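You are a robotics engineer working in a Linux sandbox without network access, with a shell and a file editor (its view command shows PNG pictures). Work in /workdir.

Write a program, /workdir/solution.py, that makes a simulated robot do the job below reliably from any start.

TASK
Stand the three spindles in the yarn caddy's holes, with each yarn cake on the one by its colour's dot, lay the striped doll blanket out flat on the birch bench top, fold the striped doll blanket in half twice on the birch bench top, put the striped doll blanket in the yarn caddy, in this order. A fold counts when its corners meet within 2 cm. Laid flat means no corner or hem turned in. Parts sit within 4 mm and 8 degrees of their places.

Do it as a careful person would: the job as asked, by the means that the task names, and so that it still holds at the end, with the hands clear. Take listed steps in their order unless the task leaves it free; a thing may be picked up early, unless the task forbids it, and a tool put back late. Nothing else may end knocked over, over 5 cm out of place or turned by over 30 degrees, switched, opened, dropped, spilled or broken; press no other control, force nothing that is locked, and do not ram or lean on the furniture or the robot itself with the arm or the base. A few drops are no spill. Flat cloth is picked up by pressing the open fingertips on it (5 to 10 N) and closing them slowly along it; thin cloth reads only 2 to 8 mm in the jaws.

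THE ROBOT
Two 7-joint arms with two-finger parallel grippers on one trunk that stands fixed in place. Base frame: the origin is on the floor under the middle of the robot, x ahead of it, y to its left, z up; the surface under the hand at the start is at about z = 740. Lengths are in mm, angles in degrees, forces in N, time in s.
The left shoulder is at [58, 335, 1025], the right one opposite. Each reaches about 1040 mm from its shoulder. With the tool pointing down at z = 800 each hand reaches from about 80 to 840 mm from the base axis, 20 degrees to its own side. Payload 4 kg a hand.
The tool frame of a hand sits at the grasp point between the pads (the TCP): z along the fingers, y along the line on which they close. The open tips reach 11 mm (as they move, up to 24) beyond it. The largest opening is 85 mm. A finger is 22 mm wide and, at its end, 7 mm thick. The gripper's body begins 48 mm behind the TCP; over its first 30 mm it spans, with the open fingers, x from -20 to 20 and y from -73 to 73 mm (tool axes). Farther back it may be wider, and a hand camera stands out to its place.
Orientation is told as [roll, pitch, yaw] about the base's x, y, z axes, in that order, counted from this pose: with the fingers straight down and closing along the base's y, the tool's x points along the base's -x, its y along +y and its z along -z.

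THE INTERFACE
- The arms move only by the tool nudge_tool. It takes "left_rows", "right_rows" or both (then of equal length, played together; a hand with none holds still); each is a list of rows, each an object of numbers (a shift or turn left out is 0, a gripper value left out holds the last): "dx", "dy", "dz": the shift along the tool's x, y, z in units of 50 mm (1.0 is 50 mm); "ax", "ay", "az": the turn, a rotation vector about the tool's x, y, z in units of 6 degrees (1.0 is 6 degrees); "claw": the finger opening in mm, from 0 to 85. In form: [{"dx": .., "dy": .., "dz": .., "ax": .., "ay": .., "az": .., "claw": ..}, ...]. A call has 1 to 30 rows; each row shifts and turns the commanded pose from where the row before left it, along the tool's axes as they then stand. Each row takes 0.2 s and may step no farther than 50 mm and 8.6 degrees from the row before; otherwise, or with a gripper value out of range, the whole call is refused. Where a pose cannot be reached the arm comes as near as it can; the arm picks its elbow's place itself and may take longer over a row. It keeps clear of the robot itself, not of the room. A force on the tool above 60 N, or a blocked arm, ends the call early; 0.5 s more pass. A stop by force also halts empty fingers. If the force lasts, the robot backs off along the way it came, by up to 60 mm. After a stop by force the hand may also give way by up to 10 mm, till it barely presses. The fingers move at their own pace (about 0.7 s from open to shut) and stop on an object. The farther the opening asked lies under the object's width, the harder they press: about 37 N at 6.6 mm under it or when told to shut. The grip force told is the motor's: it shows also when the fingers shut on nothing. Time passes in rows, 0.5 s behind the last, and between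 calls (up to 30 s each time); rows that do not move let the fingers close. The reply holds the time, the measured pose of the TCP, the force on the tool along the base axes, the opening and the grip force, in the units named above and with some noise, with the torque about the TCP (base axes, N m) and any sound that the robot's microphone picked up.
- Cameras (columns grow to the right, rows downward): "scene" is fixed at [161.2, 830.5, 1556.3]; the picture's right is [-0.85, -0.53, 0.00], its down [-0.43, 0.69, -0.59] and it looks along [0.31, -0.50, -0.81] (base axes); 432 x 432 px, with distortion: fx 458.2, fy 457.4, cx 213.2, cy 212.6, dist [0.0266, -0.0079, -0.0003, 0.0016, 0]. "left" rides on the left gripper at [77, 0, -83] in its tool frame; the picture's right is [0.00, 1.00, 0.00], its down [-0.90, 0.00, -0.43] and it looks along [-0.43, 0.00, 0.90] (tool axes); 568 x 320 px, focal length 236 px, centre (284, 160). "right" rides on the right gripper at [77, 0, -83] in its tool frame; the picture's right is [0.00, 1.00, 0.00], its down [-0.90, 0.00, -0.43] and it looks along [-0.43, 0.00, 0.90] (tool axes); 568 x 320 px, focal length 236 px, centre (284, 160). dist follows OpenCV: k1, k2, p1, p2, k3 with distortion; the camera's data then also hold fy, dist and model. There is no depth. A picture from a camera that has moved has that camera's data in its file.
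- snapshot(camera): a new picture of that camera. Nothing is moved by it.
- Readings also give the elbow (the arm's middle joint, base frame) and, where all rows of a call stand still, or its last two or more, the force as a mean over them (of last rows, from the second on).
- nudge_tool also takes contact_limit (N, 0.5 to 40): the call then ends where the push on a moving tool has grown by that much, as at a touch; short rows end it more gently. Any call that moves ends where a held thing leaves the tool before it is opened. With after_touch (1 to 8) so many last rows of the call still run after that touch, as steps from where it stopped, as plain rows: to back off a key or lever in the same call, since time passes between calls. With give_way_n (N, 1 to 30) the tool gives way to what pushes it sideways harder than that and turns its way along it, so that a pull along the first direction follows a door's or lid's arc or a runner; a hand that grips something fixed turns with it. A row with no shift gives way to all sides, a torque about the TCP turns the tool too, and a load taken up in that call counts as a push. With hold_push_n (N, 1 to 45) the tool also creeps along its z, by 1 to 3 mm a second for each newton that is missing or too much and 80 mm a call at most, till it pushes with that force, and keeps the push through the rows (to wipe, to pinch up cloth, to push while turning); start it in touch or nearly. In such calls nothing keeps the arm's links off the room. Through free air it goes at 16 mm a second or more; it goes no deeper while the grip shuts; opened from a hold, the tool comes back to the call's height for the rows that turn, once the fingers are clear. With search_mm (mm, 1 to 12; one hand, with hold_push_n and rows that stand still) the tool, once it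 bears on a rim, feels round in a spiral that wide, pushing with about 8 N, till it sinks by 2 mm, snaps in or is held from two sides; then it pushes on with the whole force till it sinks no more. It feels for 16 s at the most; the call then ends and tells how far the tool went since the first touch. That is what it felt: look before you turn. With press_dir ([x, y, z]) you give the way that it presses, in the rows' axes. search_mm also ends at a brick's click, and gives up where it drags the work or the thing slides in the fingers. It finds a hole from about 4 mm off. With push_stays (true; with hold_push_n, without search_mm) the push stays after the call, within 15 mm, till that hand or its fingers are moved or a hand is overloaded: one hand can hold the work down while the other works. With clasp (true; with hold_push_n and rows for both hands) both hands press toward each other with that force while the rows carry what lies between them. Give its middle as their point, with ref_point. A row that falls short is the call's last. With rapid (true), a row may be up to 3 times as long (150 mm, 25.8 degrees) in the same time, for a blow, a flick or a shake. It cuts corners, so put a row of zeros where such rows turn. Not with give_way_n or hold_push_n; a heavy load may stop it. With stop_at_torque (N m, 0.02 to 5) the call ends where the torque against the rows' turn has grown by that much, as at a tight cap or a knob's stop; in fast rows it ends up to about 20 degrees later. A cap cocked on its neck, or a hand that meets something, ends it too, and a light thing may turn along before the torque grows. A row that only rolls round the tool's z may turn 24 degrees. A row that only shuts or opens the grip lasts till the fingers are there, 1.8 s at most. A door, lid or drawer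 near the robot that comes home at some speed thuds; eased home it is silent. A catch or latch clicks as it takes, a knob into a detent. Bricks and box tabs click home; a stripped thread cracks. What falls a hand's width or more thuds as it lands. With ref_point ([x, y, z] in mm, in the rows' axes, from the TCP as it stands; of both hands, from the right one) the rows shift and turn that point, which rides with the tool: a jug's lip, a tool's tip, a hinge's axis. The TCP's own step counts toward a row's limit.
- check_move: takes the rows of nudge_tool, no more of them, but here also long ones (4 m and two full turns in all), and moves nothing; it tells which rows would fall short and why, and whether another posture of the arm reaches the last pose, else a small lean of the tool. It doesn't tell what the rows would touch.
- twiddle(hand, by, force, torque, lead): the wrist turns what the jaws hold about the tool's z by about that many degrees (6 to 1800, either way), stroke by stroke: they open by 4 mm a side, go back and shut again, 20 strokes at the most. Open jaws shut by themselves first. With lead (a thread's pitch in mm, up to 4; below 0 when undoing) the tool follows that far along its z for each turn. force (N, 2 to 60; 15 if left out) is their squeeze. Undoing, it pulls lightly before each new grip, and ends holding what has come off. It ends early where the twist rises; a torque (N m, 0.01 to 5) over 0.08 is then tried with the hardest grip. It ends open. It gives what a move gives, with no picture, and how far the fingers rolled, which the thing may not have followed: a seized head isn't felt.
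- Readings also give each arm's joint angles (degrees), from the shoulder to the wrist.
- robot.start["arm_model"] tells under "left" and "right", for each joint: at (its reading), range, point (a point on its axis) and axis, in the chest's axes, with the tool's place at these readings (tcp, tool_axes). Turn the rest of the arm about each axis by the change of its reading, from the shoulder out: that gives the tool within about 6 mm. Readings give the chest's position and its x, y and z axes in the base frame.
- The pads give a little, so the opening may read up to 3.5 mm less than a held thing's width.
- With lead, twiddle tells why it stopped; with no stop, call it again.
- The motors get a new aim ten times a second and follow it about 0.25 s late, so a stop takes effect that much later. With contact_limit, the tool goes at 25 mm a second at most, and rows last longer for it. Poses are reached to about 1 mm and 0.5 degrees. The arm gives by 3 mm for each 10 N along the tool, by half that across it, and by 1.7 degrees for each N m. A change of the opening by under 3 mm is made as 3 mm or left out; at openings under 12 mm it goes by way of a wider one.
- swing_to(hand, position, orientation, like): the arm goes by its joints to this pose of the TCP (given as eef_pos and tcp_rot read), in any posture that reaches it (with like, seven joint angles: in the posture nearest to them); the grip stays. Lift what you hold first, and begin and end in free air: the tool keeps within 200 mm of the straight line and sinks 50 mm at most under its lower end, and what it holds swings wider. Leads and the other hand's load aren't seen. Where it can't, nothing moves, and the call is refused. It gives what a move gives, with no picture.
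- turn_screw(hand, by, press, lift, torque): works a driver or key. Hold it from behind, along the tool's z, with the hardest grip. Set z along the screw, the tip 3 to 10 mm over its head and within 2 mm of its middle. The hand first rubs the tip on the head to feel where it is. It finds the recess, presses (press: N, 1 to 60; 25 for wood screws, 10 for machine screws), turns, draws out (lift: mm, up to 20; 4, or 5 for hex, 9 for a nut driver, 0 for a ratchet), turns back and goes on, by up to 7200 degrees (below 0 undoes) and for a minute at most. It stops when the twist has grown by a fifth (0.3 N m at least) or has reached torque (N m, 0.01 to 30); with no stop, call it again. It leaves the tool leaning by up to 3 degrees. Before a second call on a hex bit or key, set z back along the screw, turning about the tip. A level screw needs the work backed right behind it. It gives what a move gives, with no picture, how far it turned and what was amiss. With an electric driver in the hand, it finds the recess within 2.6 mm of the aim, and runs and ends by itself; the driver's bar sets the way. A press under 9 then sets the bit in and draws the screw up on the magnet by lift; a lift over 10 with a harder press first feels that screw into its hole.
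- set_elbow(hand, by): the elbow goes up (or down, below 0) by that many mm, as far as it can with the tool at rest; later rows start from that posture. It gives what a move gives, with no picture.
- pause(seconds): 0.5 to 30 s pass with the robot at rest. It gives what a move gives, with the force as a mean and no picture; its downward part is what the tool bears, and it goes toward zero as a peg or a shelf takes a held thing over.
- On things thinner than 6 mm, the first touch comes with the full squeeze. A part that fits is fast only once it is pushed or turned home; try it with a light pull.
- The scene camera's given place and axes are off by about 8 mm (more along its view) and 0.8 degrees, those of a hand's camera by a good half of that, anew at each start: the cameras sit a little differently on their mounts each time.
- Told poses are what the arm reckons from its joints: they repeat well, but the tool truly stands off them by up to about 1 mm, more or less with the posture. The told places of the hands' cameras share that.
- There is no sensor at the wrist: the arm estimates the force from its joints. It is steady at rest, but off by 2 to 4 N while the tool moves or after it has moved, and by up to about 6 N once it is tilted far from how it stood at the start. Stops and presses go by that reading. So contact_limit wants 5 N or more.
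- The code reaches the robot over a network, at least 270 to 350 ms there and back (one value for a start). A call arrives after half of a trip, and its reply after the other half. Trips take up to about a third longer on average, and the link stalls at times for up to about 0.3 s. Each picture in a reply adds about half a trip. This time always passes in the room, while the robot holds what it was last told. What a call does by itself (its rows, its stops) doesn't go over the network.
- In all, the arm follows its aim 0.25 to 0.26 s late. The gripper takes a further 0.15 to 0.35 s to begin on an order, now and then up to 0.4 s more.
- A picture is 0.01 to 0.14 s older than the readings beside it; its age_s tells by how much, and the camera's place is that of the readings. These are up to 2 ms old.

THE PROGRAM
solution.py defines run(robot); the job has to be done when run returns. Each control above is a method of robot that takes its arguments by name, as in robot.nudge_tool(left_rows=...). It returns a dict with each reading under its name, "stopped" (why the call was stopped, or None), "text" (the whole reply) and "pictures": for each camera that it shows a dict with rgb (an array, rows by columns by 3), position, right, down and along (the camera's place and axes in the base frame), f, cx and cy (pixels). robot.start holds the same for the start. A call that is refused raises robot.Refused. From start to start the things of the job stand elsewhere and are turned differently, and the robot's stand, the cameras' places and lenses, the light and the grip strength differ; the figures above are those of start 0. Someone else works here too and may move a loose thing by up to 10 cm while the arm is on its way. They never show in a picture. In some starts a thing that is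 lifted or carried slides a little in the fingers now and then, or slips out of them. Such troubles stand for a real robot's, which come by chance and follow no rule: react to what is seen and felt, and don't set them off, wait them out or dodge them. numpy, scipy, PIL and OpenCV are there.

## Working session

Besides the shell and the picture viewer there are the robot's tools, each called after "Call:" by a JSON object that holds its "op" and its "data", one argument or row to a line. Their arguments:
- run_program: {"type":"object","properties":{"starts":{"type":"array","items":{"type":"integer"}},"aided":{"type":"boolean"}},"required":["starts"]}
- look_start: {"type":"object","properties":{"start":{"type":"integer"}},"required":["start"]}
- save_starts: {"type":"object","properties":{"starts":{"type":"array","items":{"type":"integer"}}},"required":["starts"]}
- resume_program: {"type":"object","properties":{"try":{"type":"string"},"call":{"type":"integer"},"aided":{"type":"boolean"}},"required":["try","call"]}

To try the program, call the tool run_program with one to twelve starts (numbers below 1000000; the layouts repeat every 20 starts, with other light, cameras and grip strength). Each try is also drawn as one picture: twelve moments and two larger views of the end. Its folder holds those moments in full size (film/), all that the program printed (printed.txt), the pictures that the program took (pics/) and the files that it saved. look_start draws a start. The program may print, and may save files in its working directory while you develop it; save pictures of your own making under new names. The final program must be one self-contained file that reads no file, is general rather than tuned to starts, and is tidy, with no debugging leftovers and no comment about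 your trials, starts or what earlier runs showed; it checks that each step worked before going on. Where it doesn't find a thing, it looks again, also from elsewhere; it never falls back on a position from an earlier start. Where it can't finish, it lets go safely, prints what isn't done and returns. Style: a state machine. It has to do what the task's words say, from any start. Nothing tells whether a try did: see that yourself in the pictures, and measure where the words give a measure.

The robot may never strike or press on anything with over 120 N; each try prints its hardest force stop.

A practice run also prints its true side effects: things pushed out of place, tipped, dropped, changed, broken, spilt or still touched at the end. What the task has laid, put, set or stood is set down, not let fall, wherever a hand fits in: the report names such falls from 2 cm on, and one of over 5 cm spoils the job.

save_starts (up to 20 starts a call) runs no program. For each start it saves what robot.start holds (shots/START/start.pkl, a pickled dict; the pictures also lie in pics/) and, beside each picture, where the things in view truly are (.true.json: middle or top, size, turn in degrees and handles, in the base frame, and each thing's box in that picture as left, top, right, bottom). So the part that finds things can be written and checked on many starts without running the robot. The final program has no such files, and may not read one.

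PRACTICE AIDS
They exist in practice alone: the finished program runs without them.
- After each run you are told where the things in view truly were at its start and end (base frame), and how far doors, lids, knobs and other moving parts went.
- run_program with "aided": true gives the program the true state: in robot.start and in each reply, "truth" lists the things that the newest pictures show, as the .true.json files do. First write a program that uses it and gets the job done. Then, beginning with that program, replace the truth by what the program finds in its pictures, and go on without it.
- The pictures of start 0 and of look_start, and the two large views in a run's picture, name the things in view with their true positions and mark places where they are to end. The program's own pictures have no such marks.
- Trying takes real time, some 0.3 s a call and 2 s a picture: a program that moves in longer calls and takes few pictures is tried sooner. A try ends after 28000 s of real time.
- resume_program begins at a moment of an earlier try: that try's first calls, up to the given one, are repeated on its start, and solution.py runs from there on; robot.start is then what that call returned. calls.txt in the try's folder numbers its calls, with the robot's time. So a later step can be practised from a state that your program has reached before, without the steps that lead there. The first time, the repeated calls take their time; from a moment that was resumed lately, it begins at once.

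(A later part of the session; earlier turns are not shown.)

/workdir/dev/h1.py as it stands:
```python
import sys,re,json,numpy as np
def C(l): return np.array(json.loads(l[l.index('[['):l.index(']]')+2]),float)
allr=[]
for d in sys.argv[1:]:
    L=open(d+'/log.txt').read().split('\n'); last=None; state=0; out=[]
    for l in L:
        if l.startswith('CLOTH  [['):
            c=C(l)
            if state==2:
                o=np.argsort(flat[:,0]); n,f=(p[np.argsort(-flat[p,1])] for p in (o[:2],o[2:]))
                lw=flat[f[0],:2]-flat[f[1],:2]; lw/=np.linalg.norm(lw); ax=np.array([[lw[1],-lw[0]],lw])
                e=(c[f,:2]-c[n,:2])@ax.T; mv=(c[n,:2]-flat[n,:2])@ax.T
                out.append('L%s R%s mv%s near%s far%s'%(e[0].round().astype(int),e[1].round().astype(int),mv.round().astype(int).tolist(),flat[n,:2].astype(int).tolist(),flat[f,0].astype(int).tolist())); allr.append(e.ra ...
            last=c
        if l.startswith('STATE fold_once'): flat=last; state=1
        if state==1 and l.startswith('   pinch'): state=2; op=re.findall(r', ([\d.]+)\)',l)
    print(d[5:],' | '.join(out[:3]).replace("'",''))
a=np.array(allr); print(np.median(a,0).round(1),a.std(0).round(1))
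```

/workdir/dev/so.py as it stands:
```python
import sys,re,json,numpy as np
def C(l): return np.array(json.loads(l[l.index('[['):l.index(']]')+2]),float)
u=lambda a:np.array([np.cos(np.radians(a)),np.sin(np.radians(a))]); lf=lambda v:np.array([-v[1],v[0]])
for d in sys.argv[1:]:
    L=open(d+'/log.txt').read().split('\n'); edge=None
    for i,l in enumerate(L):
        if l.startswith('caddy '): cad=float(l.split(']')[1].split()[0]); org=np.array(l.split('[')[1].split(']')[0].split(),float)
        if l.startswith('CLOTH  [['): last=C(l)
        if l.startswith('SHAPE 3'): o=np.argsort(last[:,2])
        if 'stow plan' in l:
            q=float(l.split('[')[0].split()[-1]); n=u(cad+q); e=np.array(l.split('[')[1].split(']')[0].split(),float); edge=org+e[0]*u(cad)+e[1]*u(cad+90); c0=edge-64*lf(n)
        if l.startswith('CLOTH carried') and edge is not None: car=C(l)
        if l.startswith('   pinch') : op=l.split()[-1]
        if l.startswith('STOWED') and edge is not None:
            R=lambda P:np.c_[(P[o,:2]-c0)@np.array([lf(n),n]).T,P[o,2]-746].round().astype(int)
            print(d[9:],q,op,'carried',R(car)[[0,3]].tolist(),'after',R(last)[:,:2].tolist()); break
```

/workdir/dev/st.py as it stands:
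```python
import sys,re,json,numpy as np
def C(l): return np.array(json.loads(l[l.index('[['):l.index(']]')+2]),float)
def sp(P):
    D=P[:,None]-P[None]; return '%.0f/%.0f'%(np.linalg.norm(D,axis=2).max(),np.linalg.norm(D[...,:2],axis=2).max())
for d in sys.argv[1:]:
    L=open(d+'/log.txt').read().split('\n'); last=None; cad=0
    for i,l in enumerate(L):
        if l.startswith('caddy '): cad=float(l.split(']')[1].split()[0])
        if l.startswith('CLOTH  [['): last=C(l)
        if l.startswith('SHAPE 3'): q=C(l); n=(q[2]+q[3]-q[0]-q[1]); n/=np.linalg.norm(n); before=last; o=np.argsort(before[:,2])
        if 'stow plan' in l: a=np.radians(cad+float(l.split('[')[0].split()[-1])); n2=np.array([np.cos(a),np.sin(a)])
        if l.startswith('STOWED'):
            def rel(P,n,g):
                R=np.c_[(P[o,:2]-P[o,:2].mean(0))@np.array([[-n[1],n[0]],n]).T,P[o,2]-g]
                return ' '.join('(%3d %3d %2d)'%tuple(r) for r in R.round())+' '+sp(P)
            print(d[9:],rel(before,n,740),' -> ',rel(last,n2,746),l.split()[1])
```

Call:
{"op": "run_program", "data": {
  "starts": [440,443,445,453,454,427,429,430,431,437,438,439],
  "aided": true
}}

```text
start 440: the program ran to its end; ended at 449 s after 188 calls; force stops 0; side effects: none; picture: runs/064_start440/film.png
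truly, at the start (base frame, mm): caddy spindle middle [491.0, 494.0, 752.0], turned 91.0 degrees; yarn cake middle [397.0, 552.0, 766.0], turned -89.0 degrees; caddy spindle middle [490.0, 554.0, 752.0], turned 91.0 degrees; yarn cake middle [395.0, 632.0, 766.0], turned -89.0 degrees; caddy spindle middle [489.0, 614.0, 752.0], turned 91.0 degrees; yarn cake middle [398.0, 472.0, 766.0], turned -89.0 degrees; striped doll blanket middle [447.0, 171.0, 765.0], its own corners [[462.0, 152.0, 743.0], [462.0, 260.0, 743.0], [402.0, 236.0, 758.0], [377.0, 44.0, 743.0]], 26% lying open; birch bench top top [635.0, 455.0, 740.0], turned -90.0 degrees; yarn caddy top [446.0, 553.0, 746.0], turned 91.0 degrees; yarn caddy middle [402.0, 552.0, 756.0], turned 91.0 degrees; orange jumper middle [663.0, -137.0, 769.0], its own corners (two of the hem, then the upper outer ends) [[769.0, -144.0, 744.0], [565.0, -207.0, 743.0], [609.0, -148.0, 743.0], [660.0, -86.0, 743.0]], the middle of its top edge [694.0, -191.0, 741.0], 17% lying open
truly, at the end (base frame, mm): caddy spindle middle [279.0, 628.0, 793.0], turned -144.0 degrees; yarn cake middle [283.0, 467.0, 790.0], turned -89.0 degrees; caddy spindle middle [281.0, 548.0, 793.0], turned -149.0 degrees; yarn cake middle [282.0, 548.0, 790.0], turned -90.0 degrees; caddy spindle middle [283.0, 468.0, 793.0], turned 35.0 degrees; yarn cake middle [279.0, 627.0, 790.0], turned -64.0 degrees; striped doll blanket middle [447.0, 547.0, 762.0], its own corners [[499.0, 479.0, 749.0], [506.0, 480.0, 779.0], [521.0, 479.0, 761.0], [517.0, 468.0, 754.0]], 24% lying open; birch bench top top [635.0, 455.0, 740.0], turned -90.0 degrees; yarn caddy top [442.0, 552.0, 746.0], turned 91.0 degrees; yarn caddy middle [398.0, 551.0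, 756.0], turned 91.0 degrees
VARIANT STOW_WAY=WAYS['A']
The job is done.

start 443: the program ran to its end; ended at 460 s after 203 calls; force stops 0; side effects: none; picture: runs/064_start443/film.png
truly, at the start (base frame, mm): caddy spindle middle [554.0, 401.0, 752.0], turned 108.0 degrees; yarn cake middle [446.0, 429.0, 766.0], turned -72.0 degrees; caddy spindle middle [535.0, 458.0, 752.0], turned 108.0 degrees; yarn cake middle [421.0, 505.0, 766.0], turned -72.0 degrees; caddy spindle middle [516.0, 515.0, 752.0], turned 108.0 degrees; yarn cake middle [471.0, 353.0, 766.0], turned -72.0 degrees; striped doll blanket middle [397.0, 21.0, 765.0], its own corners [[412.0, 2.0, 743.0], [412.0, 110.0, 743.0], [352.0, 86.0, 758.0], [327.0, -106.0, 743.0]], 26% lying open; birch bench top top [585.0, 305.0, 740.0], turned -90.0 degrees; yarn caddy top [493.0, 444.0, 746.0], turned 108.0 degrees; yarn caddy middle [451.0, 430.0, 756.0], turned 108.0 degrees
truly, at the end (base frame, mm): caddy spindle middle [339.0, 394.0, 793.0], turned 41.0 degrees; yarn cake middle [365.0, 318.0, 790.0], turned -87.0 degrees; caddy spindle middle [314.0, 470.0, 793.0], turned -179.0 degrees; yarn cake middle [340.0, 395.0, 790.0], turned -87.0 degrees; caddy spindle middle [364.0, 318.0, 793.0], turned 20.0 degrees; yarn cake middle [315.0, 471.0, 790.0], turned -42.0 degrees; striped doll blanket middle [498.0, 443.0, 762.0], its own corners [[563.0, 378.0, 749.0], [567.0, 386.0, 776.0], [572.0, 385.0, 757.0], [583.0, 388.0, 749.0]], 25% lying open; birch bench top top [585.0, 305.0, 740.0], turned -90.0 degrees; yarn caddy top [493.0, 444.0, 746.0], turned 108.0 degrees; yarn caddy middle [451.0, 430.0, 756.0], turned 108.0 degrees
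VARIANT STOW_WAY=WAYS['B']
The job is done.

start 445: the program ran to its end; ended at 439 s after 196 calls; force stops 0; side effects: none; picture: runs/064_start445/film.png
truly, at the start (base frame, mm): caddy spindle middle [504.0, 314.0, 752.0], turned 67.0 degrees; yarn cake middle [441.0, 406.0, 766.0], turned -113.0 degrees; caddy spindle middle [527.0, 369.0, 752.0], turned 67.0 degrees; yarn cake middle [473.0, 480.0, 766.0], turned -113.0 degrees; caddy spindle middle [551.0, 425.0, 752.0], turned 67.0 degrees; yarn cake middle [410.0, 333.0, 766.0], turned -113.0 degrees; striped doll blanket middle [397.0, 21.0, 765.0], its own corners [[412.0, 2.0, 743.0], [412.0, 110.0, 743.0], [352.0, 86.0, 758.0], [327.0, -106.0, 743.0]], 26% lying open; birch bench top top [585.0, 305.0, 740.0], turned -90.0 degrees; yarn caddy top [486.0, 387.0, 746.0], turned 67.0 degrees; yarn caddy middle [446.0, 404.0, 756.0], turned 67.0 degrees; orange jumper middle [613.0, -287.0, 769.0], its own corners (two of the hem, then the upper outer ends) [[719.0, -294.0, 744.0], [515.0, -357.0, 743.0], [559.0, -298.0, 743.0], [610.0, -236.0, 743.0]], the middle of its top edge [644.0, -341.0, 741.0], 17% lying open
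truly, at the end (base frame, mm): caddy spindle middle [368.0, 524.0, 793.0], turned -159.0 degrees; yarn cake middle [305.0, 377.0, 790.0], turned -113.0 degrees; caddy spindle middle [338.0, 451.0, 793.0], turned 180.0 degrees; yarn cake middle [338.0, 451.0, 790.0], turned -103.0 degrees; caddy spindle middle [305.0, 376.0, 793.0], turned 20.0 degrees; yarn cake middle [369.0, 524.0, 790.0], turned -83.0 degrees; striped doll blanket middle [490.0, 387.0, 762.0], its own corners [[516.0, 308.0, 749.0], [510.0, 297.0, 763.0], [519.0, 292.0, 754.0], [520.0, 292.0, 749.0]], 25% lying open; birch bench top top [585.0, 305.0, 740.0], turned -90.0 degrees; yarn caddy top [486.0, 387.0, 746.0], turned 67.0 degrees; yarn caddy middle [446.0, 404.0, 756.0], turned 67.0 degrees
VARIANT STOW_WAY=WAYS['A']
The job is done.

start 453: the program ran to its end; ended at 585 s after 244 calls; force stops 0; side effects: none; picture: runs/064_start453/film.png
truly, at the start (base frame, mm): caddy spindle middle [399.0, 452.0, 752.0], turned -19.0 degrees; yarn cake middle [486.0, 522.0, 766.0], turned 161.0 degrees; caddy spindle middle [456.0, 433.0, 752.0], turned -19.0 degrees; yarn cake middle [561.0, 496.0, 766.0], turned 161.0 degrees; caddy spindle middle [512.0, 414.0, 752.0], turned -19.0 degrees; yarn cake middle [410.0, 547.0, 766.0], turned 161.0 degrees; striped doll blanket middle [447.0, 170.0, 765.0], its own corners [[462.0, 151.0, 743.0], [462.0, 260.0, 743.0], [402.0, 236.0, 758.0], [377.0, 44.0, 743.0]], 26% lying open; birch bench top top [635.0, 455.0, 740.0], turned -90.0 degrees; yarn caddy top [470.0, 475.0, 746.0], turned -19.0 degrees; yarn caddy middle [484.0, 517.0, 756.0], turned -19.0 degrees; orange jumper middle [663.0, -137.0, 769.0],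 its own corners (two of the hem, then the upper outer ends) [[769.0, -144.0, 744.0], [565.0, -208.0, 743.0], [609.0, -148.0, 743.0], [660.0, -86.0, 743.0]], the middle of its top edge [694.0, -192.0, 741.0], 17% lying open
truly, at the end (base frame, mm): caddy spindle middle [446.0, 655.0, 793.0], turned -130.0 degrees; yarn cake middle [446.0, 656.0, 790.0], turned 177.0 degrees; caddy spindle middle [521.0, 629.0, 793.0], turned -131.0 degrees; yarn cake middle [520.0, 630.0, 790.0], turned -178.0 degrees; caddy spindle middle [597.0, 604.0, 793.0], turned -130.0 degrees; yarn cake middle [597.0, 604.0, 790.0], turned 162.0 degrees; striped doll blanket middle [438.0, 71.0, 754.0], its own corners [[417.0, -43.0, 743.0], [394.0, -31.0, 744.0], [414.0, 278.0, 746.0], [333.0, 25.0, 743.0]], 39% lying open; birch bench top top [635.0, 455.0, 740.0], turned -90.0 degrees; yarn caddy top [470.0, 475.0, 746.0], turned -19.0 degrees; yarn caddy middle [484.0, 517.0, 756.0], turned -19.0 degrees
VARIANT STOW_WAY=WAYS['B']
Setback: the fingers have missed the cloth
Not done: lay the blanket out flat; fold it in half twice; put it in the caddy.

start 454: the program ran to its end; ended at 491 s after 207 calls; force stops 0; side effects: none; picture: runs/064_start454/film.png
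truly, at the start (base frame, mm): caddy spindle middle [377.0, 405.0, 752.0], turned -15.0 degrees; yarn cake middle [459.0, 479.0, 766.0], turned 165.0 degrees; caddy spindle middle [435.0, 389.0, 752.0], turned -15.0 degrees; yarn cake middle [536.0, 458.0, 766.0], turned 165.0 degrees; caddy spindle middle [492.0, 373.0, 752.0], turned -15.0 degrees; yarn cake middle [382.0, 500.0, 766.0], turned 165.0 degrees; striped doll blanket middle [397.0, 121.0, 765.0], its own corners [[412.0, 102.0, 743.0], [412.0, 210.0, 743.0], [352.0, 186.0, 758.0], [327.0, -6.0, 743.0]], 26% lying open; birch bench top top [585.0, 405.0, 740.0], turned -90.0 degrees; yarn caddy top [446.0, 432.0, 746.0], turned -15.0 degrees; yarn caddy middle [458.0, 474.0, 756.0], turned -15.0 degrees; orange jumper middle [613.0, -187.0, 769.0], its own corners (two of the hem, then the upper outer ends) [[719.0, -194.0, 744.0], [515.0, -257.0, 743.0], [559.0, -198.0, 743.0], [610.0, -136.0, 743.0]], the middle of its top edge [644.0, -241.0, 741.0], 17% lying open
truly, at the end (base frame, mm): caddy spindle middle [411.0, 609.0, 793.0], turned -140.0 degrees; yarn cake middle [412.0, 608.0, 790.0], turned 180.0 degrees; caddy spindle middle [489.0, 588.0, 793.0], turned -136.0 degrees; yarn cake middle [489.0, 588.0, 790.0], turned -174.0 degrees; caddy spindle middle [566.0, 567.0, 793.0], turned -140.0 degrees; yarn cake middle [567.0, 568.0, 790.0], turned 158.0 degrees; striped doll blanket middle [446.0, 431.0, 761.0], its own corners [[490.0, 342.0, 751.0], [496.0, 344.0, 754.0], [490.0, 348.0, 763.0], [489.0, 353.0, 748.0]], 25% lying open; birch bench top top [585.0, 405.0, 740.0], turned -90.0 degrees; yarn caddy top [446.0, 432.0, 746.0], turned -15.0 degrees; yarn caddy middle [458.0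, 474.0, 756.0], turned -15.0 degrees
VARIANT STOW_WAY=WAYS['B']
The job is done.

start 427: the program ran to its end; ended at 456 s after 210 calls; force stops 0; side effects: none; picture: runs/064_start427/film.png
truly, at the start (base frame, mm): caddy spindle middle [519.0, 712.0, 752.0], turned -158.0 degrees; yarn cake middle [499.0, 602.0, 766.0], turned 22.0 degrees; caddy spindle middle [463.0, 689.0, 752.0], turned -158.0 degrees; yarn cake middle [425.0, 572.0, 766.0], turned 22.0 degrees; caddy spindle middle [408.0, 666.0, 752.0], turned -158.0 degrees; yarn cake middle [573.0, 633.0, 766.0], turned 22.0 degrees; striped doll blanket middle [447.0, 170.0, 765.0], its own corners [[462.0, 151.0, 743.0], [462.0, 260.0, 743.0], [402.0, 236.0, 758.0], [377.0, 44.0, 743.0]], 26% lying open; birch bench top top [635.0, 455.0, 740.0], turned -90.0 degrees; yarn caddy top [480.0, 648.0, 746.0], turned -158.0 degrees; yarn caddy middle [497.0, 607.0, 756.0], turned -158.0 degrees; orange jumper middle [663.0, -137.0, 769.0], its own corners (two of the hem, then the upper outer ends) [[769.0, -144.0, 744.0], [565.0, -208.0, 743.0], [609.0, -148.0, 743.0], [660.0, -86.0, 743.0]], the middle of its top edge [694.0, -192.0, 741.0], 17% lying open
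truly, at the end (base frame, mm): caddy spindle middle [616.0, 528.0, 793.0], turned 2.0 degrees; yarn cake middle [617.0, 528.0, 790.0], turned 8.0 degrees; caddy spindle middle [541.0, 497.0, 793.0], turned 7.0 degrees; yarn cake middle [542.0, 496.0, 790.0], turned 8.0 degrees; caddy spindle middle [467.0, 468.0, 793.0], turned 21.0 degrees; yarn cake middle [467.0, 468.0, 790.0], turned 7.0 degrees; striped doll blanket middle [484.0, 645.0, 761.0], its own corners [[440.0, 570.0, 749.0], [432.0, 571.0, 763.0], [434.0, 558.0, 756.0], [430.0, 561.0, 752.0]], 24% lying open; birch bench top top [635.0, 455.0, 740.0], turned -90.0 degrees; yarn caddy top [480.0, 648.0, 746.0], turned -158.0 degrees; yarn caddy middle [497.0, 607.0, 756.0], turned -158.0 degrees
VARIANT STOW_WAY=WAYS['B']
The job is done.

start 429: the program ran to its end; ended at 448 s after 196 calls; force stops 0; side effects: none; picture: runs/064_start429/film.png
truly, at the start (base frame, mm): caddy spindle middle [398.0, 497.0, 752.0], turned -175.0 degrees; yarn cake middle [346.0, 399.0, 766.0], turned 5.0 degrees; caddy spindle middle [339.0, 492.0, 752.0], turned -175.0 degrees; yarn cake middle [267.0, 393.0, 766.0], turned 5.0 degrees; caddy spindle middle [279.0, 487.0, 752.0], turned -175.0 degrees; yarn cake middle [426.0, 406.0, 766.0], turned 5.0 degrees; striped doll blanket middle [397.0, -29.0, 765.0], its own corners [[412.0, -48.0, 743.0], [412.0, 60.0, 743.0], [352.0, 36.0, 758.0], [327.0, -156.0, 743.0]], 26% lying open; birch bench top top [585.0, 255.0, 740.0], turned -90.0 degrees; yarn caddy top [342.0, 448.0, 746.0], turned -175.0 degrees; yarn caddy middle [346.0, 404.0, 756.0], turned -175.0 degrees
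truly, at the end (base frame, mm): caddy spindle middle [436.0, 293.0, 793.0], turned -1.0 degrees; yarn cake middle [437.0, 292.0, 790.0], turned -11.0 degrees; caddy spindle middle [355.0, 286.0, 793.0], turned 14.0 degrees; yarn cake middle [356.0, 285.0, 790.0], turned -25.0 degrees; caddy spindle middle [276.0, 280.0, 793.0], turned 16.0 degrees; yarn cake middle [275.0, 281.0, 790.0], turned -25.0 degrees; striped doll blanket middle [342.0, 457.0, 762.0], its own corners [[407.0, 503.0, 749.0], [419.0, 511.0, 763.0], [418.0, 523.0, 753.0], [418.0, 518.0, 749.0]], 25% lying open; birch bench top top [585.0, 255.0, 740.0], turned -90.0 degrees; yarn caddy top [342.0, 448.0, 746.0], turned -175.0 degrees; yarn caddy middle [346.0, 404.0, 756.0], turned -175.0 degrees
VARIANT STOW_WAY=WAYS['A']
The job is done.

start 430: the program ran to its end; ended at 446 s after 189 calls; force stops 0; side effects: none; picture: runs/064_start430/film.png
truly, at the start (base frame, mm): caddy spindle middle [451.0, 552.0, 752.0], turned -132.0 degrees; yarn cake middle [481.0, 445.0, 766.0], turned 48.0 degrees; caddy spindle middle [411.0, 507.0, 752.0], turned -132.0 degrees; yarn cake middle [427.0, 385.0, 766.0], turned 48.0 degrees; caddy spindle middle [371.0, 462.0, 752.0], turned -132.0 degrees; yarn cake middle [534.0, 505.0, 766.0], turned 48.0 degrees; striped doll blanket middle [447.0, 21.0, 765.0], its own corners [[462.0, 2.0, 743.0], [462.0, 110.0, 743.0], [402.0, 86.0, 758.0], [377.0, -106.0, 743.0]], 26% lying open; birch bench top top [635.0, 305.0, 740.0], turned -90.0 degrees; yarn caddy top [444.0, 478.0, 746.0], turned -132.0 degrees; yarn caddy middle [477.0, 448.0, 756.0], turned -132.0 degrees
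truly, at the end (base frame, mm): caddy spindle middle [619.0, 429.0, 793.0], turned -4.0 degrees; yarn cake middle [619.0, 430.0, 790.0], turned 49.0 degrees; caddy spindle middle [565.0, 369.0, 793.0], turned -9.0 degrees; yarn cake middle [566.0, 369.0, 790.0], turned 48.0 degrees; caddy spindle middle [511.0, 310.0, 793.0], turned -11.0 degrees; yarn cake middle [512.0, 310.0, 790.0], turned 18.0 degrees; striped doll blanket middle [447.0, 490.0, 760.0], its own corners [[472.0, 467.0, 753.0], [434.0, 388.0, 759.0], [440.0, 380.0, 754.0], [437.0, 380.0, 749.0]], 27% lying open; birch bench top top [635.0, 305.0, 740.0], turned -90.0 degrees; yarn caddy top [444.0, 477.0, 746.0], turned -132.0 degrees; yarn caddy middle [477.0, 448.0, 756.0], turned -132.0 degrees
VARIANT STOW_WAY=WAYS['B']
Setback: the blanket is out of reach
Setback: the blanket is out of reach
Not done: lay the blanket out flat; fold it in half twice; put it in the caddy.

start 431: the program ran to its end; ended at 243 s after 105 calls; force stops 0; side effects: none; picture: runs/064_start431/film.png
truly, at the start (base frame, mm): caddy spindle middle [301.0, 485.0, 752.0], turned -90.0 degrees; yarn cake middle [395.0, 425.0, 766.0], turned 90.0 degrees; caddy spindle middle [301.0, 425.0, 752.0], turned -90.0 degrees; yarn cake middle [395.0, 345.0, 766.0], turned 90.0 degrees; caddy spindle middle [301.0, 365.0, 752.0], turned -90.0 degrees; yarn cake middle [395.0, 505.0, 766.0], turned 90.0 degrees; striped doll blanket middle [397.0, 20.0, 765.0], its own corners [[412.0, 1.0, 743.0], [412.0, 110.0, 743.0], [352.0, 86.0, 758.0], [327.0, -106.0, 743.0]], 26% lying open; birch bench top top [585.0, 305.0, 740.0], turned -90.0 degrees; yarn caddy top [346.0, 425.0, 746.0],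 turned -90.0 degrees; yarn caddy middle [390.0, 425.0, 756.0], turned -90.0 degrees
truly, at the end (base frame, mm): caddy spindle middle [508.0, 505.0, 793.0], turned -146.0 degrees; yarn cake middle [395.0, 425.0, 766.0], turned 90.0 degrees; caddy spindle middle [508.0, 425.0, 793.0], turned 7.0 degrees; yarn cake middle [395.0, 345.0, 766.0], turned 90.0 degrees; caddy spindle middle [302.0, 365.0, 752.0], turned -90.0 degrees; yarn cake middle [395.0, 505.0, 766.0], turned 90.0 degrees; striped doll blanket middle [397.0, 20.0, 765.0], its own corners [[412.0, 1.0, 743.0], [412.0, 110.0, 743.0], [352.0, 86.0, 758.0], [327.0, -106.0, 743.0]], 26% lying open; birch bench top top [585.0, 305.0, 740.0], turned -90.0 degrees; yarn caddy top [346.0, 425.0, 746.0], turned -90.0 degrees; yarn caddy middle [390.0, 425.0, 756.0], turned -90.0 degrees
Setback: the spindle is not where it was seen
Setback: the spindle is not where it was seen
Setback: the spindle is not where it was seen
Setback: the spindle is not where it was seen
Setback: the spindle is not where it was seen
Setback: the spindle is not where it was seen
Not done: stand the spindles in the holes; put each cake on its spindle; lay the blanket out flat; fold it in half twice; put it in the caddy.

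start 437: the program ran to its end; ended at 509 s after 213 calls; force stops 0; side effects: none; picture: runs/064_start437/film.png
truly, at the start (base frame, mm): caddy spindle middle [385.0, 475.0, 752.0], turned -21.0 degrees; yarn cake middle [474.0, 542.0, 766.0], turned 159.0 degrees; caddy spindle middle [441.0, 454.0, 752.0], turned -21.0 degrees; yarn cake middle [548.0, 514.0, 766.0], turned 159.0 degrees; caddy spindle middle [497.0, 433.0, 752.0], turned -21.0 degrees; yarn cake middle [399.0, 570.0, 766.0], turned 159.0 degrees; striped doll blanket middle [397.0, 171.0, 765.0], its own corners [[412.0, 152.0, 743.0], [412.0, 260.0, 743.0], [352.0, 236.0, 758.0], [327.0, 44.0, 743.0]], 26% lying open; birch bench top top [585.0, 455.0, 740.0], turned -90.0 degrees; yarn caddy top [456.0, 496.0, 746.0], turned -21.0 degrees; yarn caddy middle [472.0, 537.0, 756.0], turned -21.0 degrees; orange jumper middle [613.0, -137.0, 769.0], its own corners (two of the hem, then the upper outer ends) [[719.0, -144.0, 744.0], [515.0, -207.0, 743.0], [559.0, -148.0, 743.0], [610.0, -86.0, 743.0]], the middle of its top edge [644.0, -191.0, 741.0], 17% lying open
truly, at the end (base frame, mm): caddy spindle middle [436.0, 672.0, 793.0], turned -135.0 degrees; yarn cake middle [435.0, 671.0, 790.0], turned 173.0 degrees; caddy spindle middle [511.0, 644.0, 793.0], turned -127.0 degrees; yarn cake middle [512.0, 644.0, 790.0], turned 174.0 degrees; caddy spindle middle [586.0, 615.0, 793.0], turned -124.0 degrees; yarn cake middle [587.0, 614.0, 790.0], turned 168.0 degrees; striped doll blanket middle [459.0, 486.0, 761.0], its own corners [[492.0, 403.0, 749.0], [482.0, 396.0, 764.0], [493.0, 391.0, 757.0], [489.0, 390.0, 752.0]], 24% lying open; birch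 bench top top [585.0, 455.0, 740.0], turned -90.0 degrees; yarn caddy top [452.0, 493.0, 746.0], turned -21.0 degrees; yarn caddy middle [468.0, 534.0, 756.0], turned -21.0 degrees
Setback: a part does not go home
VARIANT STOW_WAY=WAYS['A']
The job is done.

start 438: the program ran to its end; ended at 471 s after 204 calls; force stops 0; side effects: none; picture: runs/064_start438/film.png
truly, at the start (base frame, mm): caddy spindle middle [351.0, 485.0, 752.0], turned -90.0 degrees; yarn cake middle [445.0, 425.0, 766.0], turned 90.0 degrees; caddy spindle middle [351.0, 425.0, 752.0], turned -90.0 degrees; yarn cake middle [445.0, 345.0, 766.0], turned 90.0 degrees; caddy spindle middle [351.0, 365.0, 752.0], turned -90.0 degrees; yarn cake middle [445.0, 505.0, 766.0], turned 90.0 degrees; striped doll blanket middle [447.0, 21.0, 765.0], its own corners [[462.0, 2.0, 743.0], [462.0, 110.0, 743.0], [402.0, 86.0, 758.0], [377.0, -106.0, 743.0]], 26% lying open; birch bench top top [635.0, 305.0, 740.0], turned -90.0 degrees; yarn caddy top [396.0, 425.0, 746.0], turned -90.0 degrees; yarn caddy middle [440.0, 425.0, 756.0], turned -90.0 degrees
truly, at the end (base frame, mm): caddy spindle middle [558.0, 425.0, 793.0], turned -157.0 degrees; yarn cake middle [559.0, 504.0, 790.0], turned 90.0 degrees; caddy spindle middle [558.0, 505.0, 793.0], turned -151.0 degrees; yarn cake middle [558.0, 424.0, 790.0], turned 105.0 degrees; caddy spindle middle [558.0, 345.0, 793.0], turned -11.0 degrees; yarn cake middle [558.0, 346.0, 790.0], turned 60.0 degrees; striped doll blanket middle [390.0, 433.0, 760.0], its own corners [[426.0, 431.0, 752.0], [449.0, 347.0, 759.0], [463.0, 348.0, 752.0], [457.0, 346.0, 749.0]], 26% lying open; birch bench top top [635.0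, 305.0, 740.0], turned -90.0 degrees; yarn caddy top [396.0, 425.0, 746.0], turned -90.0 degrees; yarn caddy middle [440.0, 425.0, 756.0], turned -90.0 degrees
VARIANT STOW_WAY=WAYS['A']
Setback: the blanket is out of reach
Not done: lay the blanket out flat; fold it in half twice; put it in the caddy.

start 439: the program ran to its end; ended at 520 s after 220 calls; force stops 0; side effects: none; picture: runs/064_start439/film.png
truly, at the start (base frame, mm): caddy spindle middle [351.0, 535.0, 752.0], turned -90.0 degrees; yarn cake middle [445.0, 475.0, 766.0], turned 90.0 degrees; caddy spindle middle [351.0, 475.0, 752.0], turned -90.0 degrees; yarn cake middle [445.0, 395.0, 766.0], turned 90.0 degrees; caddy spindle middle [351.0, 415.0, 752.0], turned -90.0 degrees; yarn cake middle [445.0, 555.0, 766.0], turned 90.0 degrees; striped doll blanket middle [447.0, 70.0, 765.0], its own corners [[462.0, 51.0, 743.0], [462.0, 160.0, 743.0], [402.0, 136.0, 758.0], [377.0, -56.0, 743.0]], 26% lying open; birch bench top top [635.0, 355.0, 740.0], turned -90.0 degrees; yarn caddy top [396.0, 475.0, 746.0], turned -90.0 degrees; yarn caddy middle [440.0, 475.0, 756.0], turned -90.0 degrees
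truly, at the end (base frame, mm): caddy spindle middle [558.0, 555.0, 793.0], turned -140.0 degrees; yarn cake middle [558.0, 556.0, 790.0], turned 90.0 degrees; caddy spindle middle [559.0, 475.0, 793.0], turned -1.0 degrees; yarn cake middle [559.0, 474.0, 790.0], turned 90.0 degrees; caddy spindle middle [558.0, 395.0, 793.0], turned 0.0 degrees; yarn cake middle [559.0, 396.0, 790.0], turned 60.0 degrees; striped doll blanket middle [573.0, 99.0, 752.0], its own corners [[508.0, 5.0, 743.0], [490.0, 171.0, 752.0], [449.0, 117.0, 743.0], [504.0, -27.0, 746.0]], 41% lying open; birch bench top top [635.0, 355.0, 740.0], turned -90.0 degrees; yarn caddy top [396.0, 475.0, 746.0], turned -90.0 degrees; yarn caddy middle [440.0, 475.0, 756.0], turned -90.0 degrees
VARIANT STOW_WAY=WAYS['A']
Setback: the blanket has slipped
Not done: lay the blanket out flat; fold it in half twice; put it in the caddy.
```

```bash
cd /workdir; grep -h VARIANT runs/064_*/printed.txt | cut -c24 | tr '\n' ' '; echo; python3 dev/st.py runs/064_* | uniq; python3 dev/so.py runs/064_*| cut -c1-130; python3 dev/h1.py runs/064_* | sed 's/ mv[^|]*//g'; for d in runs/064_*; do echo $d $(grep "^STATE" $d/log.txt | awk '{print $2}' | sed -n '/survey/,$p' | grep -v survey | tr '\n' ' ' | cut -c1-200) $(grep -h "^CLOTH carried" $d/log.txt -A0 | wc -l) $(grep -B2 "^CLOTH carried" $d/log.txt | grep -o " o [0-9.]* [0-9]*"); done
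```

```text
B A B A A A A B A B B 
start427 (  4   0  3) ( -3  -4  8) ( -6   1 13) (  6   3 18) 15/12  ->  (  2   7  3) ( -2  -5  6) ( -6  -3 10) (  6   0 17) 16/13 True
start429 (  3  -2  3) ( -1  -2  8) ( -6   0 13) (  4   4 19) 17/10  ->  ( 10   9  3) ( -4  -3  3) ( -9  -3  7) (  3  -3 17) 23/23 True
start430 (  3  -2  3) (  0  -7  9) ( -6   1 12) (  3   7 19) 18/14  ->  ( 23  65  7) ( -9 -24  3) (-12 -22  8) ( -2 -20 13) 94/94 False
start437 (  3  -2  3) ( -2  -6  9) ( -6   3 12) (  4   5 20) 18/13  ->  (  0   9  3) ( -2  -5  6) ( -5  -2 11) (  7  -1 18) 19/13 True
start438 (  2   2  3) ( -2  -6 10) ( -7   1 11) (  6   4 19) 17/13  ->  ( 23  63  6) ( -8 -22  3) (-14 -20  6) (  0 -21 13) 91/91 False
start440 (  5  -1  3) (  0  -9  9) ( -5   0 12) (  1  10 19) 21/19  ->  ( 12   3  3) ( -6  -9  8) (-10   2 15) (  5   4 33) 31/22 True
start443 (  3  -4  3) ( -4  -3  8) ( -2   2 13) (  3   4 19) 18/10  ->  ( 10  -3  3) (-12   0  3) ( -1   0 11) (  3   3 30) 31/22 True
start445 (  1   0  3) ( -3  -2  8) ( -6   1 13) (  7   1 18) 16/13  ->  (  4  10  3) ( -6  -3  3) ( -5  -4  8) (  6  -3 17) 19/16 True
start454 (  6  -3  3) ( -1  -5  8) ( -6   2 10) (  0   6 19) 19/13  ->  (  4   5  2) (  0  -5  5) ( -5  -1  8) (  2   1 17) 16/11 True
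start427 -180.0 12.9)] carried [[20, 96, 162], [14, 105, 205]] after [[8, 2], [4, -10], [0, -8], [12, -5]]
start429 0.0 15.2)] carried [[26, 88, 166], [19, 94, 203]] after [[15, 0], [1, -12], [-4, -13], [8, -13]]
start430 -180.0 12.7)] carried [[49, 88, 37], [10, 103, 190]] after [[37, 79], [5, -10], [3, -8], [13, -6]]
start437 90.0 12.3)] carried [[19, 79, 158], [14, 90, 201]] after [[1, -7], [-1, -20], [-5, -18], [7, -17]]
start438 -180.0 9.4)] carried [[36, 72, 34], [18, 101, 200]] after [[35, 74], [4, -11], [-2, -9], [12, -10]]
start440 0.0 14.5)] carried [[23, 89, 157], [12, 105, 198]] after [[13, -8], [-5, -19], [-9, -8], [6, -7]]
start443 0.0 12.8)] carried [[39, 76, 156], [11, 100, 193]] after [[19, -16], [-3, -13], [8, -12], [13, -10]]
start445 0.0 13.3)] carried [[21, 90, 158], [15, 97, 202]] after [[6, 9], [-4, -5], [-3, -5], [8, -4]]
start454 90.0 14.7)] carried [[25, 88, 169], [9, 113, 206]] after [[4, 3], [1, -7], [-5, -4], [2, -1]]
064_start427 L[-7 -6] R[-2 -7]
064_start429 L[-3 -9] R[ 5 -3]
064_start430 L[-10  -7] R[-3 -4]
064_start431 
064_start437 L[ -6 -10] R[-2 -5]
064_start438 L[-6 -6] R[-7 -4]
064_start439 L[-8 -5] R[-5 -3]
064_start440 L[-11  -9] R[-7 -5]
064_start443 L[ -1 -12] R[ 2 -7]
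064_start445 L[-6 -6] R[-1 -4]
064_start453 L[-10  -4] R[-8  1]
064_start454 L[ -8 -12] R[ 0 -7]
[-6.7 -6.6 -2.5 -4.2] [2.8 2.6 3.8 2.2]
runs/064_start427 spread fold_once fold_twice stow 1 o 11.3 35
runs/064_start429 spread fold_once fold_twice stow 1 o 10.8 19
runs/064_start430 spread fold_once fold_twice stow spread let_go spread let_go 1 o 8.9 19
runs/064_start431 0
runs/064_start437 spread fold_once fold_twice stow 1 o 10.4 15
runs/064_start438 spread spread fold_once fold_twice stow spread let_go 1 o 8.0 32
runs/064_start439 spread fold_once fold_twice stow let_go spread spread 1 o 7.6 39
runs/064_start440 spread fold_once fold_twice stow 1 o 11.6 19
runs/064_start443 spread spread fold_once fold_twice stow 1 o 10.1 21
runs/064_start445 spread fold_once fold_twice stow 1 o 10.9 37
runs/064_start453 spread spread spread fold_once fold_twice spread spread 0
runs/064_start454 spread spread fold_once fold_twice stow 1 o 12.0 20
```

```bash
cd /workdir; sed -n '1,400p' src/d_caddy.py
```

```text
# ---------------------------------------------------------------- setting up the caddy

HAND = 'left'
CADDY_SEARCH = ((450, 500), (450, 250), (600, 700), (300, 700), (650, 400), (450, 0))
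PART_SEARCH = ((0, -150), (0, 40), (170, -120), (-170, -120), (0, -330))
CLOSE_LOOKS = ((35, 80), (15, 100), (55, 100))
SPINDLE_TILT, SPINDLE_OPENING = 10.0, 34.0
CAKE_OPENING = 74.0
LEAST_BENCH_END = 800.0


class Load:
    """A part in the hand: where it was taken, how wide the fingers stood round it, and a point of it in the tool's frame."""

    def __init__(self, caddy, grasp, opening, point):
        self.caddy, self.grasp, self.opening, self.point = caddy, grasp, opening, point

    def way_back(self, caddy):
        """The pose that it was taken in, moved along with the caddy if it came from there."""
        if self.caddy.beyond(self.grasp) > 0:
            return self.grasp
        place = at(caddy.point(*self.caddy.own(self.grasp)), self.grasp[2])
        return pose(place, self.grasp[3] + caddy.angle - self.caddy.angle, *self.grasp[4:])


class CaddyWork:
    """The states that stand the spindles in their holes and put the cakes on them."""

    def __init__(self, body, eyes):
        self.body, self.eyes = body, eyes
        self.caddy = None
        self.bench_end = LEAST_BENCH_END
        self.spindle_in = [False] * 3
        self.cake_on = [False] * 3
        self.spindles, self.cakes = [], {}
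        self.load = None
        self.setbacks = 0

    def undone(self):
        return [step for step, done in (('stand the spindles in the holes', self.spindle_in),
                                        ('put each cake on its spindle', self.cake_on)) if not all(done)]

    def start(self):
        self.body.park('right')
        return self.inspect if self.caddy and self.setbacks % 3 < 2 else self.find

    def let_go(self):
        """Set a part that is still held back down where it came from."""
        body, load = self.body, self.load
        self.setbacks += 1
        body.rise(HAND, max(20, 915 - body.aim[HAND][2]))
        if load and body.opening(HAND) > 5:
            grasp = load.way_back(self.caddy)
            body.travel(HAND, shifted(grasp, 45 * UP), 915)
            body.move({HAND: [grasp]}, pace=5, contact_limit=8)
            body.grip(load.opening, HAND)
            body.rise(HAND, 80)
        self.load = None
        return self.start

    # ---- looking

    def find(self):
        """Find the bench's end, the caddy and, on its marks, how the camera sits."""
        order = self.caddy.colours if self.caddy else None
        for middle in CADDY_SEARCH:
            view = self.eyes.look_at(HAND, at(middle, BLOCK_TOP), 430, -20)
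            self.bench_end = self.body.chain[HAND].wall = max(self.bench_end, bench_end(view))
            caddy = find_caddy(view, middle, 380, order)
            if caddy:
                break
        else:
            raise Setback('the caddy does not show')
        sightings, aside = [], 20 * (self.setbacks % 2)
        for twist, distance in ((135, 200), (70, 250), (-70, 200), (-135, 250)):
            view = self.eyes.look_at(HAND, at(caddy.point(0, -18), BLOCK_TOP), distance + aside, twist + aside)
            seen = find_caddy(view, caddy.origin, 160, order)
            marks = read_marks(view, seen) if seen else []
            if len(marks) >= (3 if order else 5):
                caddy = seen
                sightings.append((view, marks, seen.colours))
        if len(sightings) < 3 or any(colours != caddy.colours for *_, colours in sightings):
            raise Setback("the caddy's marks do not show well")
        sightings = [sighting[:2] for sighting in sightings]
        self.eyes.align([view for view, _ in sightings])
        caddy, mount, miss = fit_caddy(caddy, sightings, np.zeros(6))
        log('caddy', caddy.origin, round(caddy.angle, 1), 'mount', mount, 'miss %.2f' % miss, 'offset', self.eyes.offset)  #DBG
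        log('wall', self.bench_end)  #DBG
        if miss > 0.6:
            raise Setback('the views of the caddy disagree')
        self.caddy, self.eyes.mount[HAND] = caddy, mount
        return self.inspect

    def track(self, view):
        """Follow the caddy, should it have been moved.  Returns whether its marks show."""
        for afresh in (False, True):
            guess = find_caddy(view, self.caddy.origin, 240, self.caddy.colours) if afresh else self.caddy
            marks = read_marks(view, guess) if guess else []
            if len(marks) < 3:
                continue
            caddy, _, miss = fit_caddy(guess, [(view, marks)])
            moved = max(norm(caddy.hole(index) - self.caddy.hole(index)) for index in range(3))
            log('   track', afresh, len(marks), 'moved %.1f miss %.2f' % (moved, miss))  #DBG
            if miss < 1.5:
                self.caddy = caddy if moved > 3 else self.caddy
                return True
        log('   track FAILED')  #DBG
        return False

    def stands_still(self, goal):
        """Look, on the loaded hand's way to a pose, whether the caddy stands where it did."""
        before, twist = self.caddy, wrap(self.body.chain[HAND].twist(goal))
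        for distance, turn in ((310, 0), (400, 60), (400, 120)):
            view = self.eyes.look_at(HAND, at(before.point(0, -25), BLOCK_TOP), distance,
                                     twist - math.copysign(turn, twist), loaded=True)
            if self.track(view):
                return self.caddy is before
        raise Setback('the caddy does not show')

    def locate(self):
        """A view of the whole caddy, wherever it now stands."""
        for _ in range(3):
            before = self.caddy
            view = self.eyes.look_at(HAND, at(before.point(0, -125), TRAY_FLOOR), 390)
            if not self.track(view):
                self.find()
            elif norm(self.caddy.origin - before.origin) < 40:
                return view
        raise Setback('the caddy does not show')

    def inspect(self):
        """See what is in place, find the loose parts and choose what comes next."""
        view = self.locate()
        for index, colour in enumerate(self.caddy.colours):
            hole = self.caddy.hole(index)
            self.cake_on[index] = self.spindle_in[index] and cake_sits(view, hole, colour, self.cake_on[index])
            bare = spot_middle(Plan(view, hole, BLOCK_TOP, 19, 0.5), 'hole', 3) is not None
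            log('   hole', index, 'memory', self.spindle_in[index], 'bare', bare, 'stands', spindle_stands(view, hole), 'cake', self.cake_on[index])  #DBG
            self.spindle_in[index] = (self.cake_on[index] or spindle_stands(view, hole)
                                      or self.spindle_in[index] and not bare)
        if all(self.cake_on):
            self.spindles, self.cakes = [], {}
            return None
        for count, own in enumerate(PART_SEARCH):
            middle = self.caddy.point(*own)
            if count:
                view = self.eyes.look_at(HAND, at(middle, TRAY_FLOOR), 360, (-90, 90)[(count + self.setbacks) % 2])
            self.find_parts(view, middle)
            if self.cakes if all(self.spindle_in) else self.spindles:
                return self.pick_cake if all(self.spindle_in) else self.pick_spindle
        raise Setback('a spindle or cake does not show')

    def find_parts(self, view, middle):
        floor_at = self.caddy.floor_at
        self.spindles = [] if all(self.spindle_in) else lying_spindles(view, middle, 260, floor_at)
        tops = {colour: upright_cake(view, colour, middle, 260, floor_at)
                for colour, done in zip(self.caddy.colours, self.cake_on) if not done}
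        self.cakes = {colour: top for colour, top in tops.items() if top is not None}
        log('parts', len(self.spindles), list(self.cakes))  #DBG

    def obstacles(self, without=None):
        """Points on the caddy and on the things in and around it, but for the thing at one place."""
        things = [(top, column(top, CAKE_RADIUS, top[2] - CAKE_HEIGHT, top[2])) for top in self.cakes.values()]
        things += [(middle, rod(middle, angle)) for middle, angle in self.spindles]
        for index in range(3):
            hole = self.caddy.hole(index)
            if self.spindle_in[index]:
                things.append((hole, column(hole, SPINDLE_RADIUS, BLOCK_TOP, SPINDLE_TOP)))
            if self.cake_on[index]:
                things.append((hole, column(hole, CAKE_RADIUS, BLOCK_TOP, BLOCK_TOP + CAKE_HEIGHT)))
        kept = [points for place, points in things if without is None or norm(place[:2] - without[:2]) > 6]
        return np.vstack([self.caddy.solid(), *kept])

    def seat(self, goal):
        """Lower what is held until it bears; where that is on a rim, feel round for the way in."""
        body = self.body
        bears = body.move({HAND: [shifted(goal, -10 * UP)]}, pace=2.5, contact_limit=8)
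        if bears and body.measured(HAND)[2] > goal[2] + 2:
            body.feel_in(HAND, -UP)
        log('   seat', bears and bears[:60], (body.measured(HAND) - goal)[:3])  #DBG
        if not -6 < body.measured(HAND)[2] - goal[2] < 8:
            raise Setback('a part does not go home')

    # ---- spindles

    @staticmethod
    def spindle_grasp(middle, angle, roll):
        """The pose that takes a lying spindle near its head, and the place of its tenon's end in the tool's frame."""
        axis = at(toward(angle), 0)
        lowest = np.array([11.0, 0.0, tip_reach(2 * SPINDLE_RADIUS)])
        over_lowest = (SPINDLE_RADIUS - 0.6 - abs(roll) / 5) * UP @ axes_of(pose(middle, 0, -SPINDLE_TILT))
        tool = holding(lowest + over_lowest, middle - 34 * axis, angle + 180, -SPINDLE_TILT, roll)
        return tool, (middle + SPINDLE_LENGTH / 2 * axis - tool[:3]) @ axes_of(tool)

    def choose_spindle(self):
        """The lying spindle, and the hand's roll about it, that leave the arm and the hand the most room."""
        choices = []
        for (middle, angle), roll in itertools.product(self.spindles, (0, 6, -6, 12, -12)):
            grasp, _ = self.spindle_grasp(middle, angle, roll)
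            room = hand_clearance(grasp, SPINDLE_OPENING, self.obstacles(middle))
            ease = self.body.chain[HAND].ease(grasp)
            if room > 1 and ease > 1:
                choices.append((min(room, 8) + min(ease, 8) + ease / 8 - abs(roll) / 2, middle, angle, roll))
        if not choices:
            raise Setback('no spindle can be taken')
        return max(choices, key=lambda choice: choice[0])[1:]

    def choose_hole(self, end):
        """The next hole, in the order that leaves the most room for all of them, and the heading to come with."""
        chain, points = self.body.chain[HAND], self.obstacles()
        empty = [index for index in range(3) if not self.spindle_in[index]]
        shafts = {index: column(self.caddy.hole(index), SPINDLE_RADIUS, BLOCK_TOP, SPINDLE_TOP) for index in empty}
        ways = []
        for index, heading in itertools.product(empty, range(0, 360, 10)):
            seat = holding(end, at(self.caddy.hole(index), BLOCK_TOP - TENON_LENGTH), heading, 90 - SPINDLE_TILT)
            room = hand_clearance(seat, SPINDLE_OPENING, points)
            ease = min(chain.ease(seat), chain.ease(at_height(seat, 915))) if room > 3 else 0
            if ease > 3:
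                beside = {other: hand_clearance(seat, SPINDLE_OPENING, shafts[other]) for other in empty}
                ways.append((index, heading, min(ease, 22) - abs(wrap(chain.twist(seat))) / 60, room, beside))

        def best(index, earlier):
            rooms = [min([room, *(beside[other] for other in earlier)]) for *_, room, beside in ways]
            return max([(way[2] + min(room, 12), way[1]) for way, room in zip(ways, rooms)
                        if way[0] == index and room > 3], default=(-99, None))

        def worth(order):
            scores = [best(index, order[:count])[0] for count, index in enumerate(order)]
            return min(scores) + sum(scores) / 10

        order = max(itertools.permutations(empty), key=worth)
        log('   holes', order, [best(index, order[:count]) for count, index in enumerate(order)])  #DBG
        heading = best(order[0], ())[1]
        if heading is None:
            raise Setback('no hole can be reached with a spindle')
        return order[0], heading

    def pick_spindle(self):
        body = self.body
        middle, angle, roll = self.choose_spindle()
        grasp, _ = self.spindle_grasp(middle, angle, roll)
        ahead, above = CLOSE_LOOKS[self.setbacks % 3]
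        body.travel(HAND, shifted(grasp, at(ahead * toward(angle), above)), opening=85)
        fit = fit_spindle(self.eyes.look(HAND), middle, angle)
        if fit is None or abs(wrap(fit[1] - angle)) > 10:
            raise Setback('the spindle is not where it was seen')
        grasp, end = self.spindle_grasp(*fit, roll)
        self.spindles = [spindle for spindle in self.spindles if spindle[0] is not middle]
        self.take(Load(self.caddy, grasp, SPINDLE_OPENING, end), 0, 2 * SPINDLE_RADIUS)
        return self.stand_spindle

    def take(self, load, squeeze, width):
        """Go down round a part, shut the fingers to an opening, lift it, and see that something that wide is held."""
        body = self.body
        body.go(HAND, np.r_[shifted(load.grasp, 42 * UP), load.opening])
        body.go(HAND, shifted(load.grasp, 5 * UP), contact_limit=12)
        body.settle(HAND, load.grasp)
        body.grip(squeeze, HAND)
        self.load = load
        body.go(HAND, shifted(load.grasp, 50 * UP))
        if abs(body.opening(HAND) - width + 0.5) > 3:
            raise Setback('the fingers do not hold the part')

    def stand_spindle(self):
        body, end = self.body, self.load.point
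        index, heading = self.choose_hole(end)

        def over_hole(height):
            return holding(end, at(self.caddy.hole(index), BLOCK_TOP + height), heading, 90 - SPINDLE_TILT)

        if not self.stands_still(over_hole(0)):
            return self.stand_spindle
        body.travel(HAND, over_hole(78), 915)
        body.go(HAND, over_hole(14))
        body.settle(HAND, over_hole(10))
        self.eyes.look(HAND)  #DBG
        self.seat(over_hole(-TENON_LENGTH))
        body.grip(SPINDLE_OPENING, HAND)
        self.load = None
        body.go(HAND, over_hole(30))
        self.spindle_in[index] = True
        return self.inspect

    # ---- cakes

    def ways_to_hold(self, top, tilt):
        """Headings at which the hand fits round a cake with its top at a place: their worth, twist and heading."""
        chain, points = self.body.chain[HAND], self.obstacles(top)
        for heading in range(0, 360, 15):
            tool = pose(top - 5 * UP, heading, tilt)
            room = hand_clearance(tool, CAKE_OPENING, points)
            ease = min(chain.ease(tool), chain.ease(at_height(tool, 910))) if room > 2 else 0
            if ease > 3:
                yield min(ease, 16) + 2 * min(room, 8), wrap(chain.twist(tool)), heading

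    def choose_cake(self):
        """The next cake's hole, and the tilt and heading to take it with that leave the most room at both ends."""
        twist = self.body.chain[HAND].twist(self.body.aim[HAND])
        for index, colour in enumerate(self.caddy.colours):
            plans, goal = [], at(self.caddy.hole(index), BLOCK_TOP + CAKE_HEIGHT)
            for tilt in (0, -12, 12, -24) if colour in self.cakes else ():
                for take, put in itertools.product(self.ways_to_hold(self.cakes[colour], tilt), self.ways_to_hold(goal, tilt)):
                    turns = abs(take[1] - twist) / 40 + abs(put[1] - take[1]) / 15
                    plans.append((take[0] + put[0] - turns - abs(tilt) / 2, tilt, take[2]))
                if plans and max(plans)[0] > 54:
                    break
            if plans:
                log('   cake plan', index, max(plans))  #DBG
                return index, *max(plans)[1:]
        raise Setback('no cake can be taken')

    def pick_cake(self):
        index, tilt, heading = self.choose_cake()
        colour = self.caddy.colours[index]
        top = self.cakes.pop(colour)
        ahead, above = CLOSE_LOOKS[self.setbacks % 3]
        self.body.travel(HAND, pose(top + at(-ahead * toward(heading), above - 5), heading, tilt), opening=85)
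        top = cake_core(self.eyes.look(HAND), colour, top, 8)
        if top is None:
            raise Setback('the cake is not where it was seen')
        grasp = pose(top - 5 * UP, heading, tilt)
        self.take(Load(self.caddy, grasp, CAKE_OPENING, 5 * UP @ axes_of(grasp)), 40, 2 * CAKE_RADIUS)
        return functools.partial(self.thread_cake, index)

    def thread_cake(self, index):
        body, load = self.body, self.load
        tilt, twist = load.grasp[4], wrap(body.chain[HAND].twist(load.grasp))
        ways = list(self.ways_to_hold(at(self.caddy.hole(index), BLOCK_TOP + CAKE_HEIGHT), tilt))
        if not ways:
            raise Setback('the spindle cannot be reached with a cake')
        heading = max(ways, key=lambda way: way[0] - abs(way[1] - twist) / 15)[2]

        def over_hole(bottom):
            return holding(load.point, at(self.caddy.hole(index), bottom + CAKE_HEIGHT), heading, tilt)

        if not self.stands_still(over_hole(BLOCK_TOP)):
            return functools.partial(self.thread_cake, index)
        body.travel(HAND, over_hole(SPINDLE_TOP + 14))
        body.settle(HAND, over_hole(SPINDLE_TOP + 10))
        self.eyes.look(HAND)  #DBG
        self.seat(over_hole(BLOCK_TOP))
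        body.grip(CAKE_OPENING, HAND)
        self.load = None
        body.go(HAND, over_hole(SPINDLE_TOP))
        self.cake_on[index] = True
        return self.inspect
```

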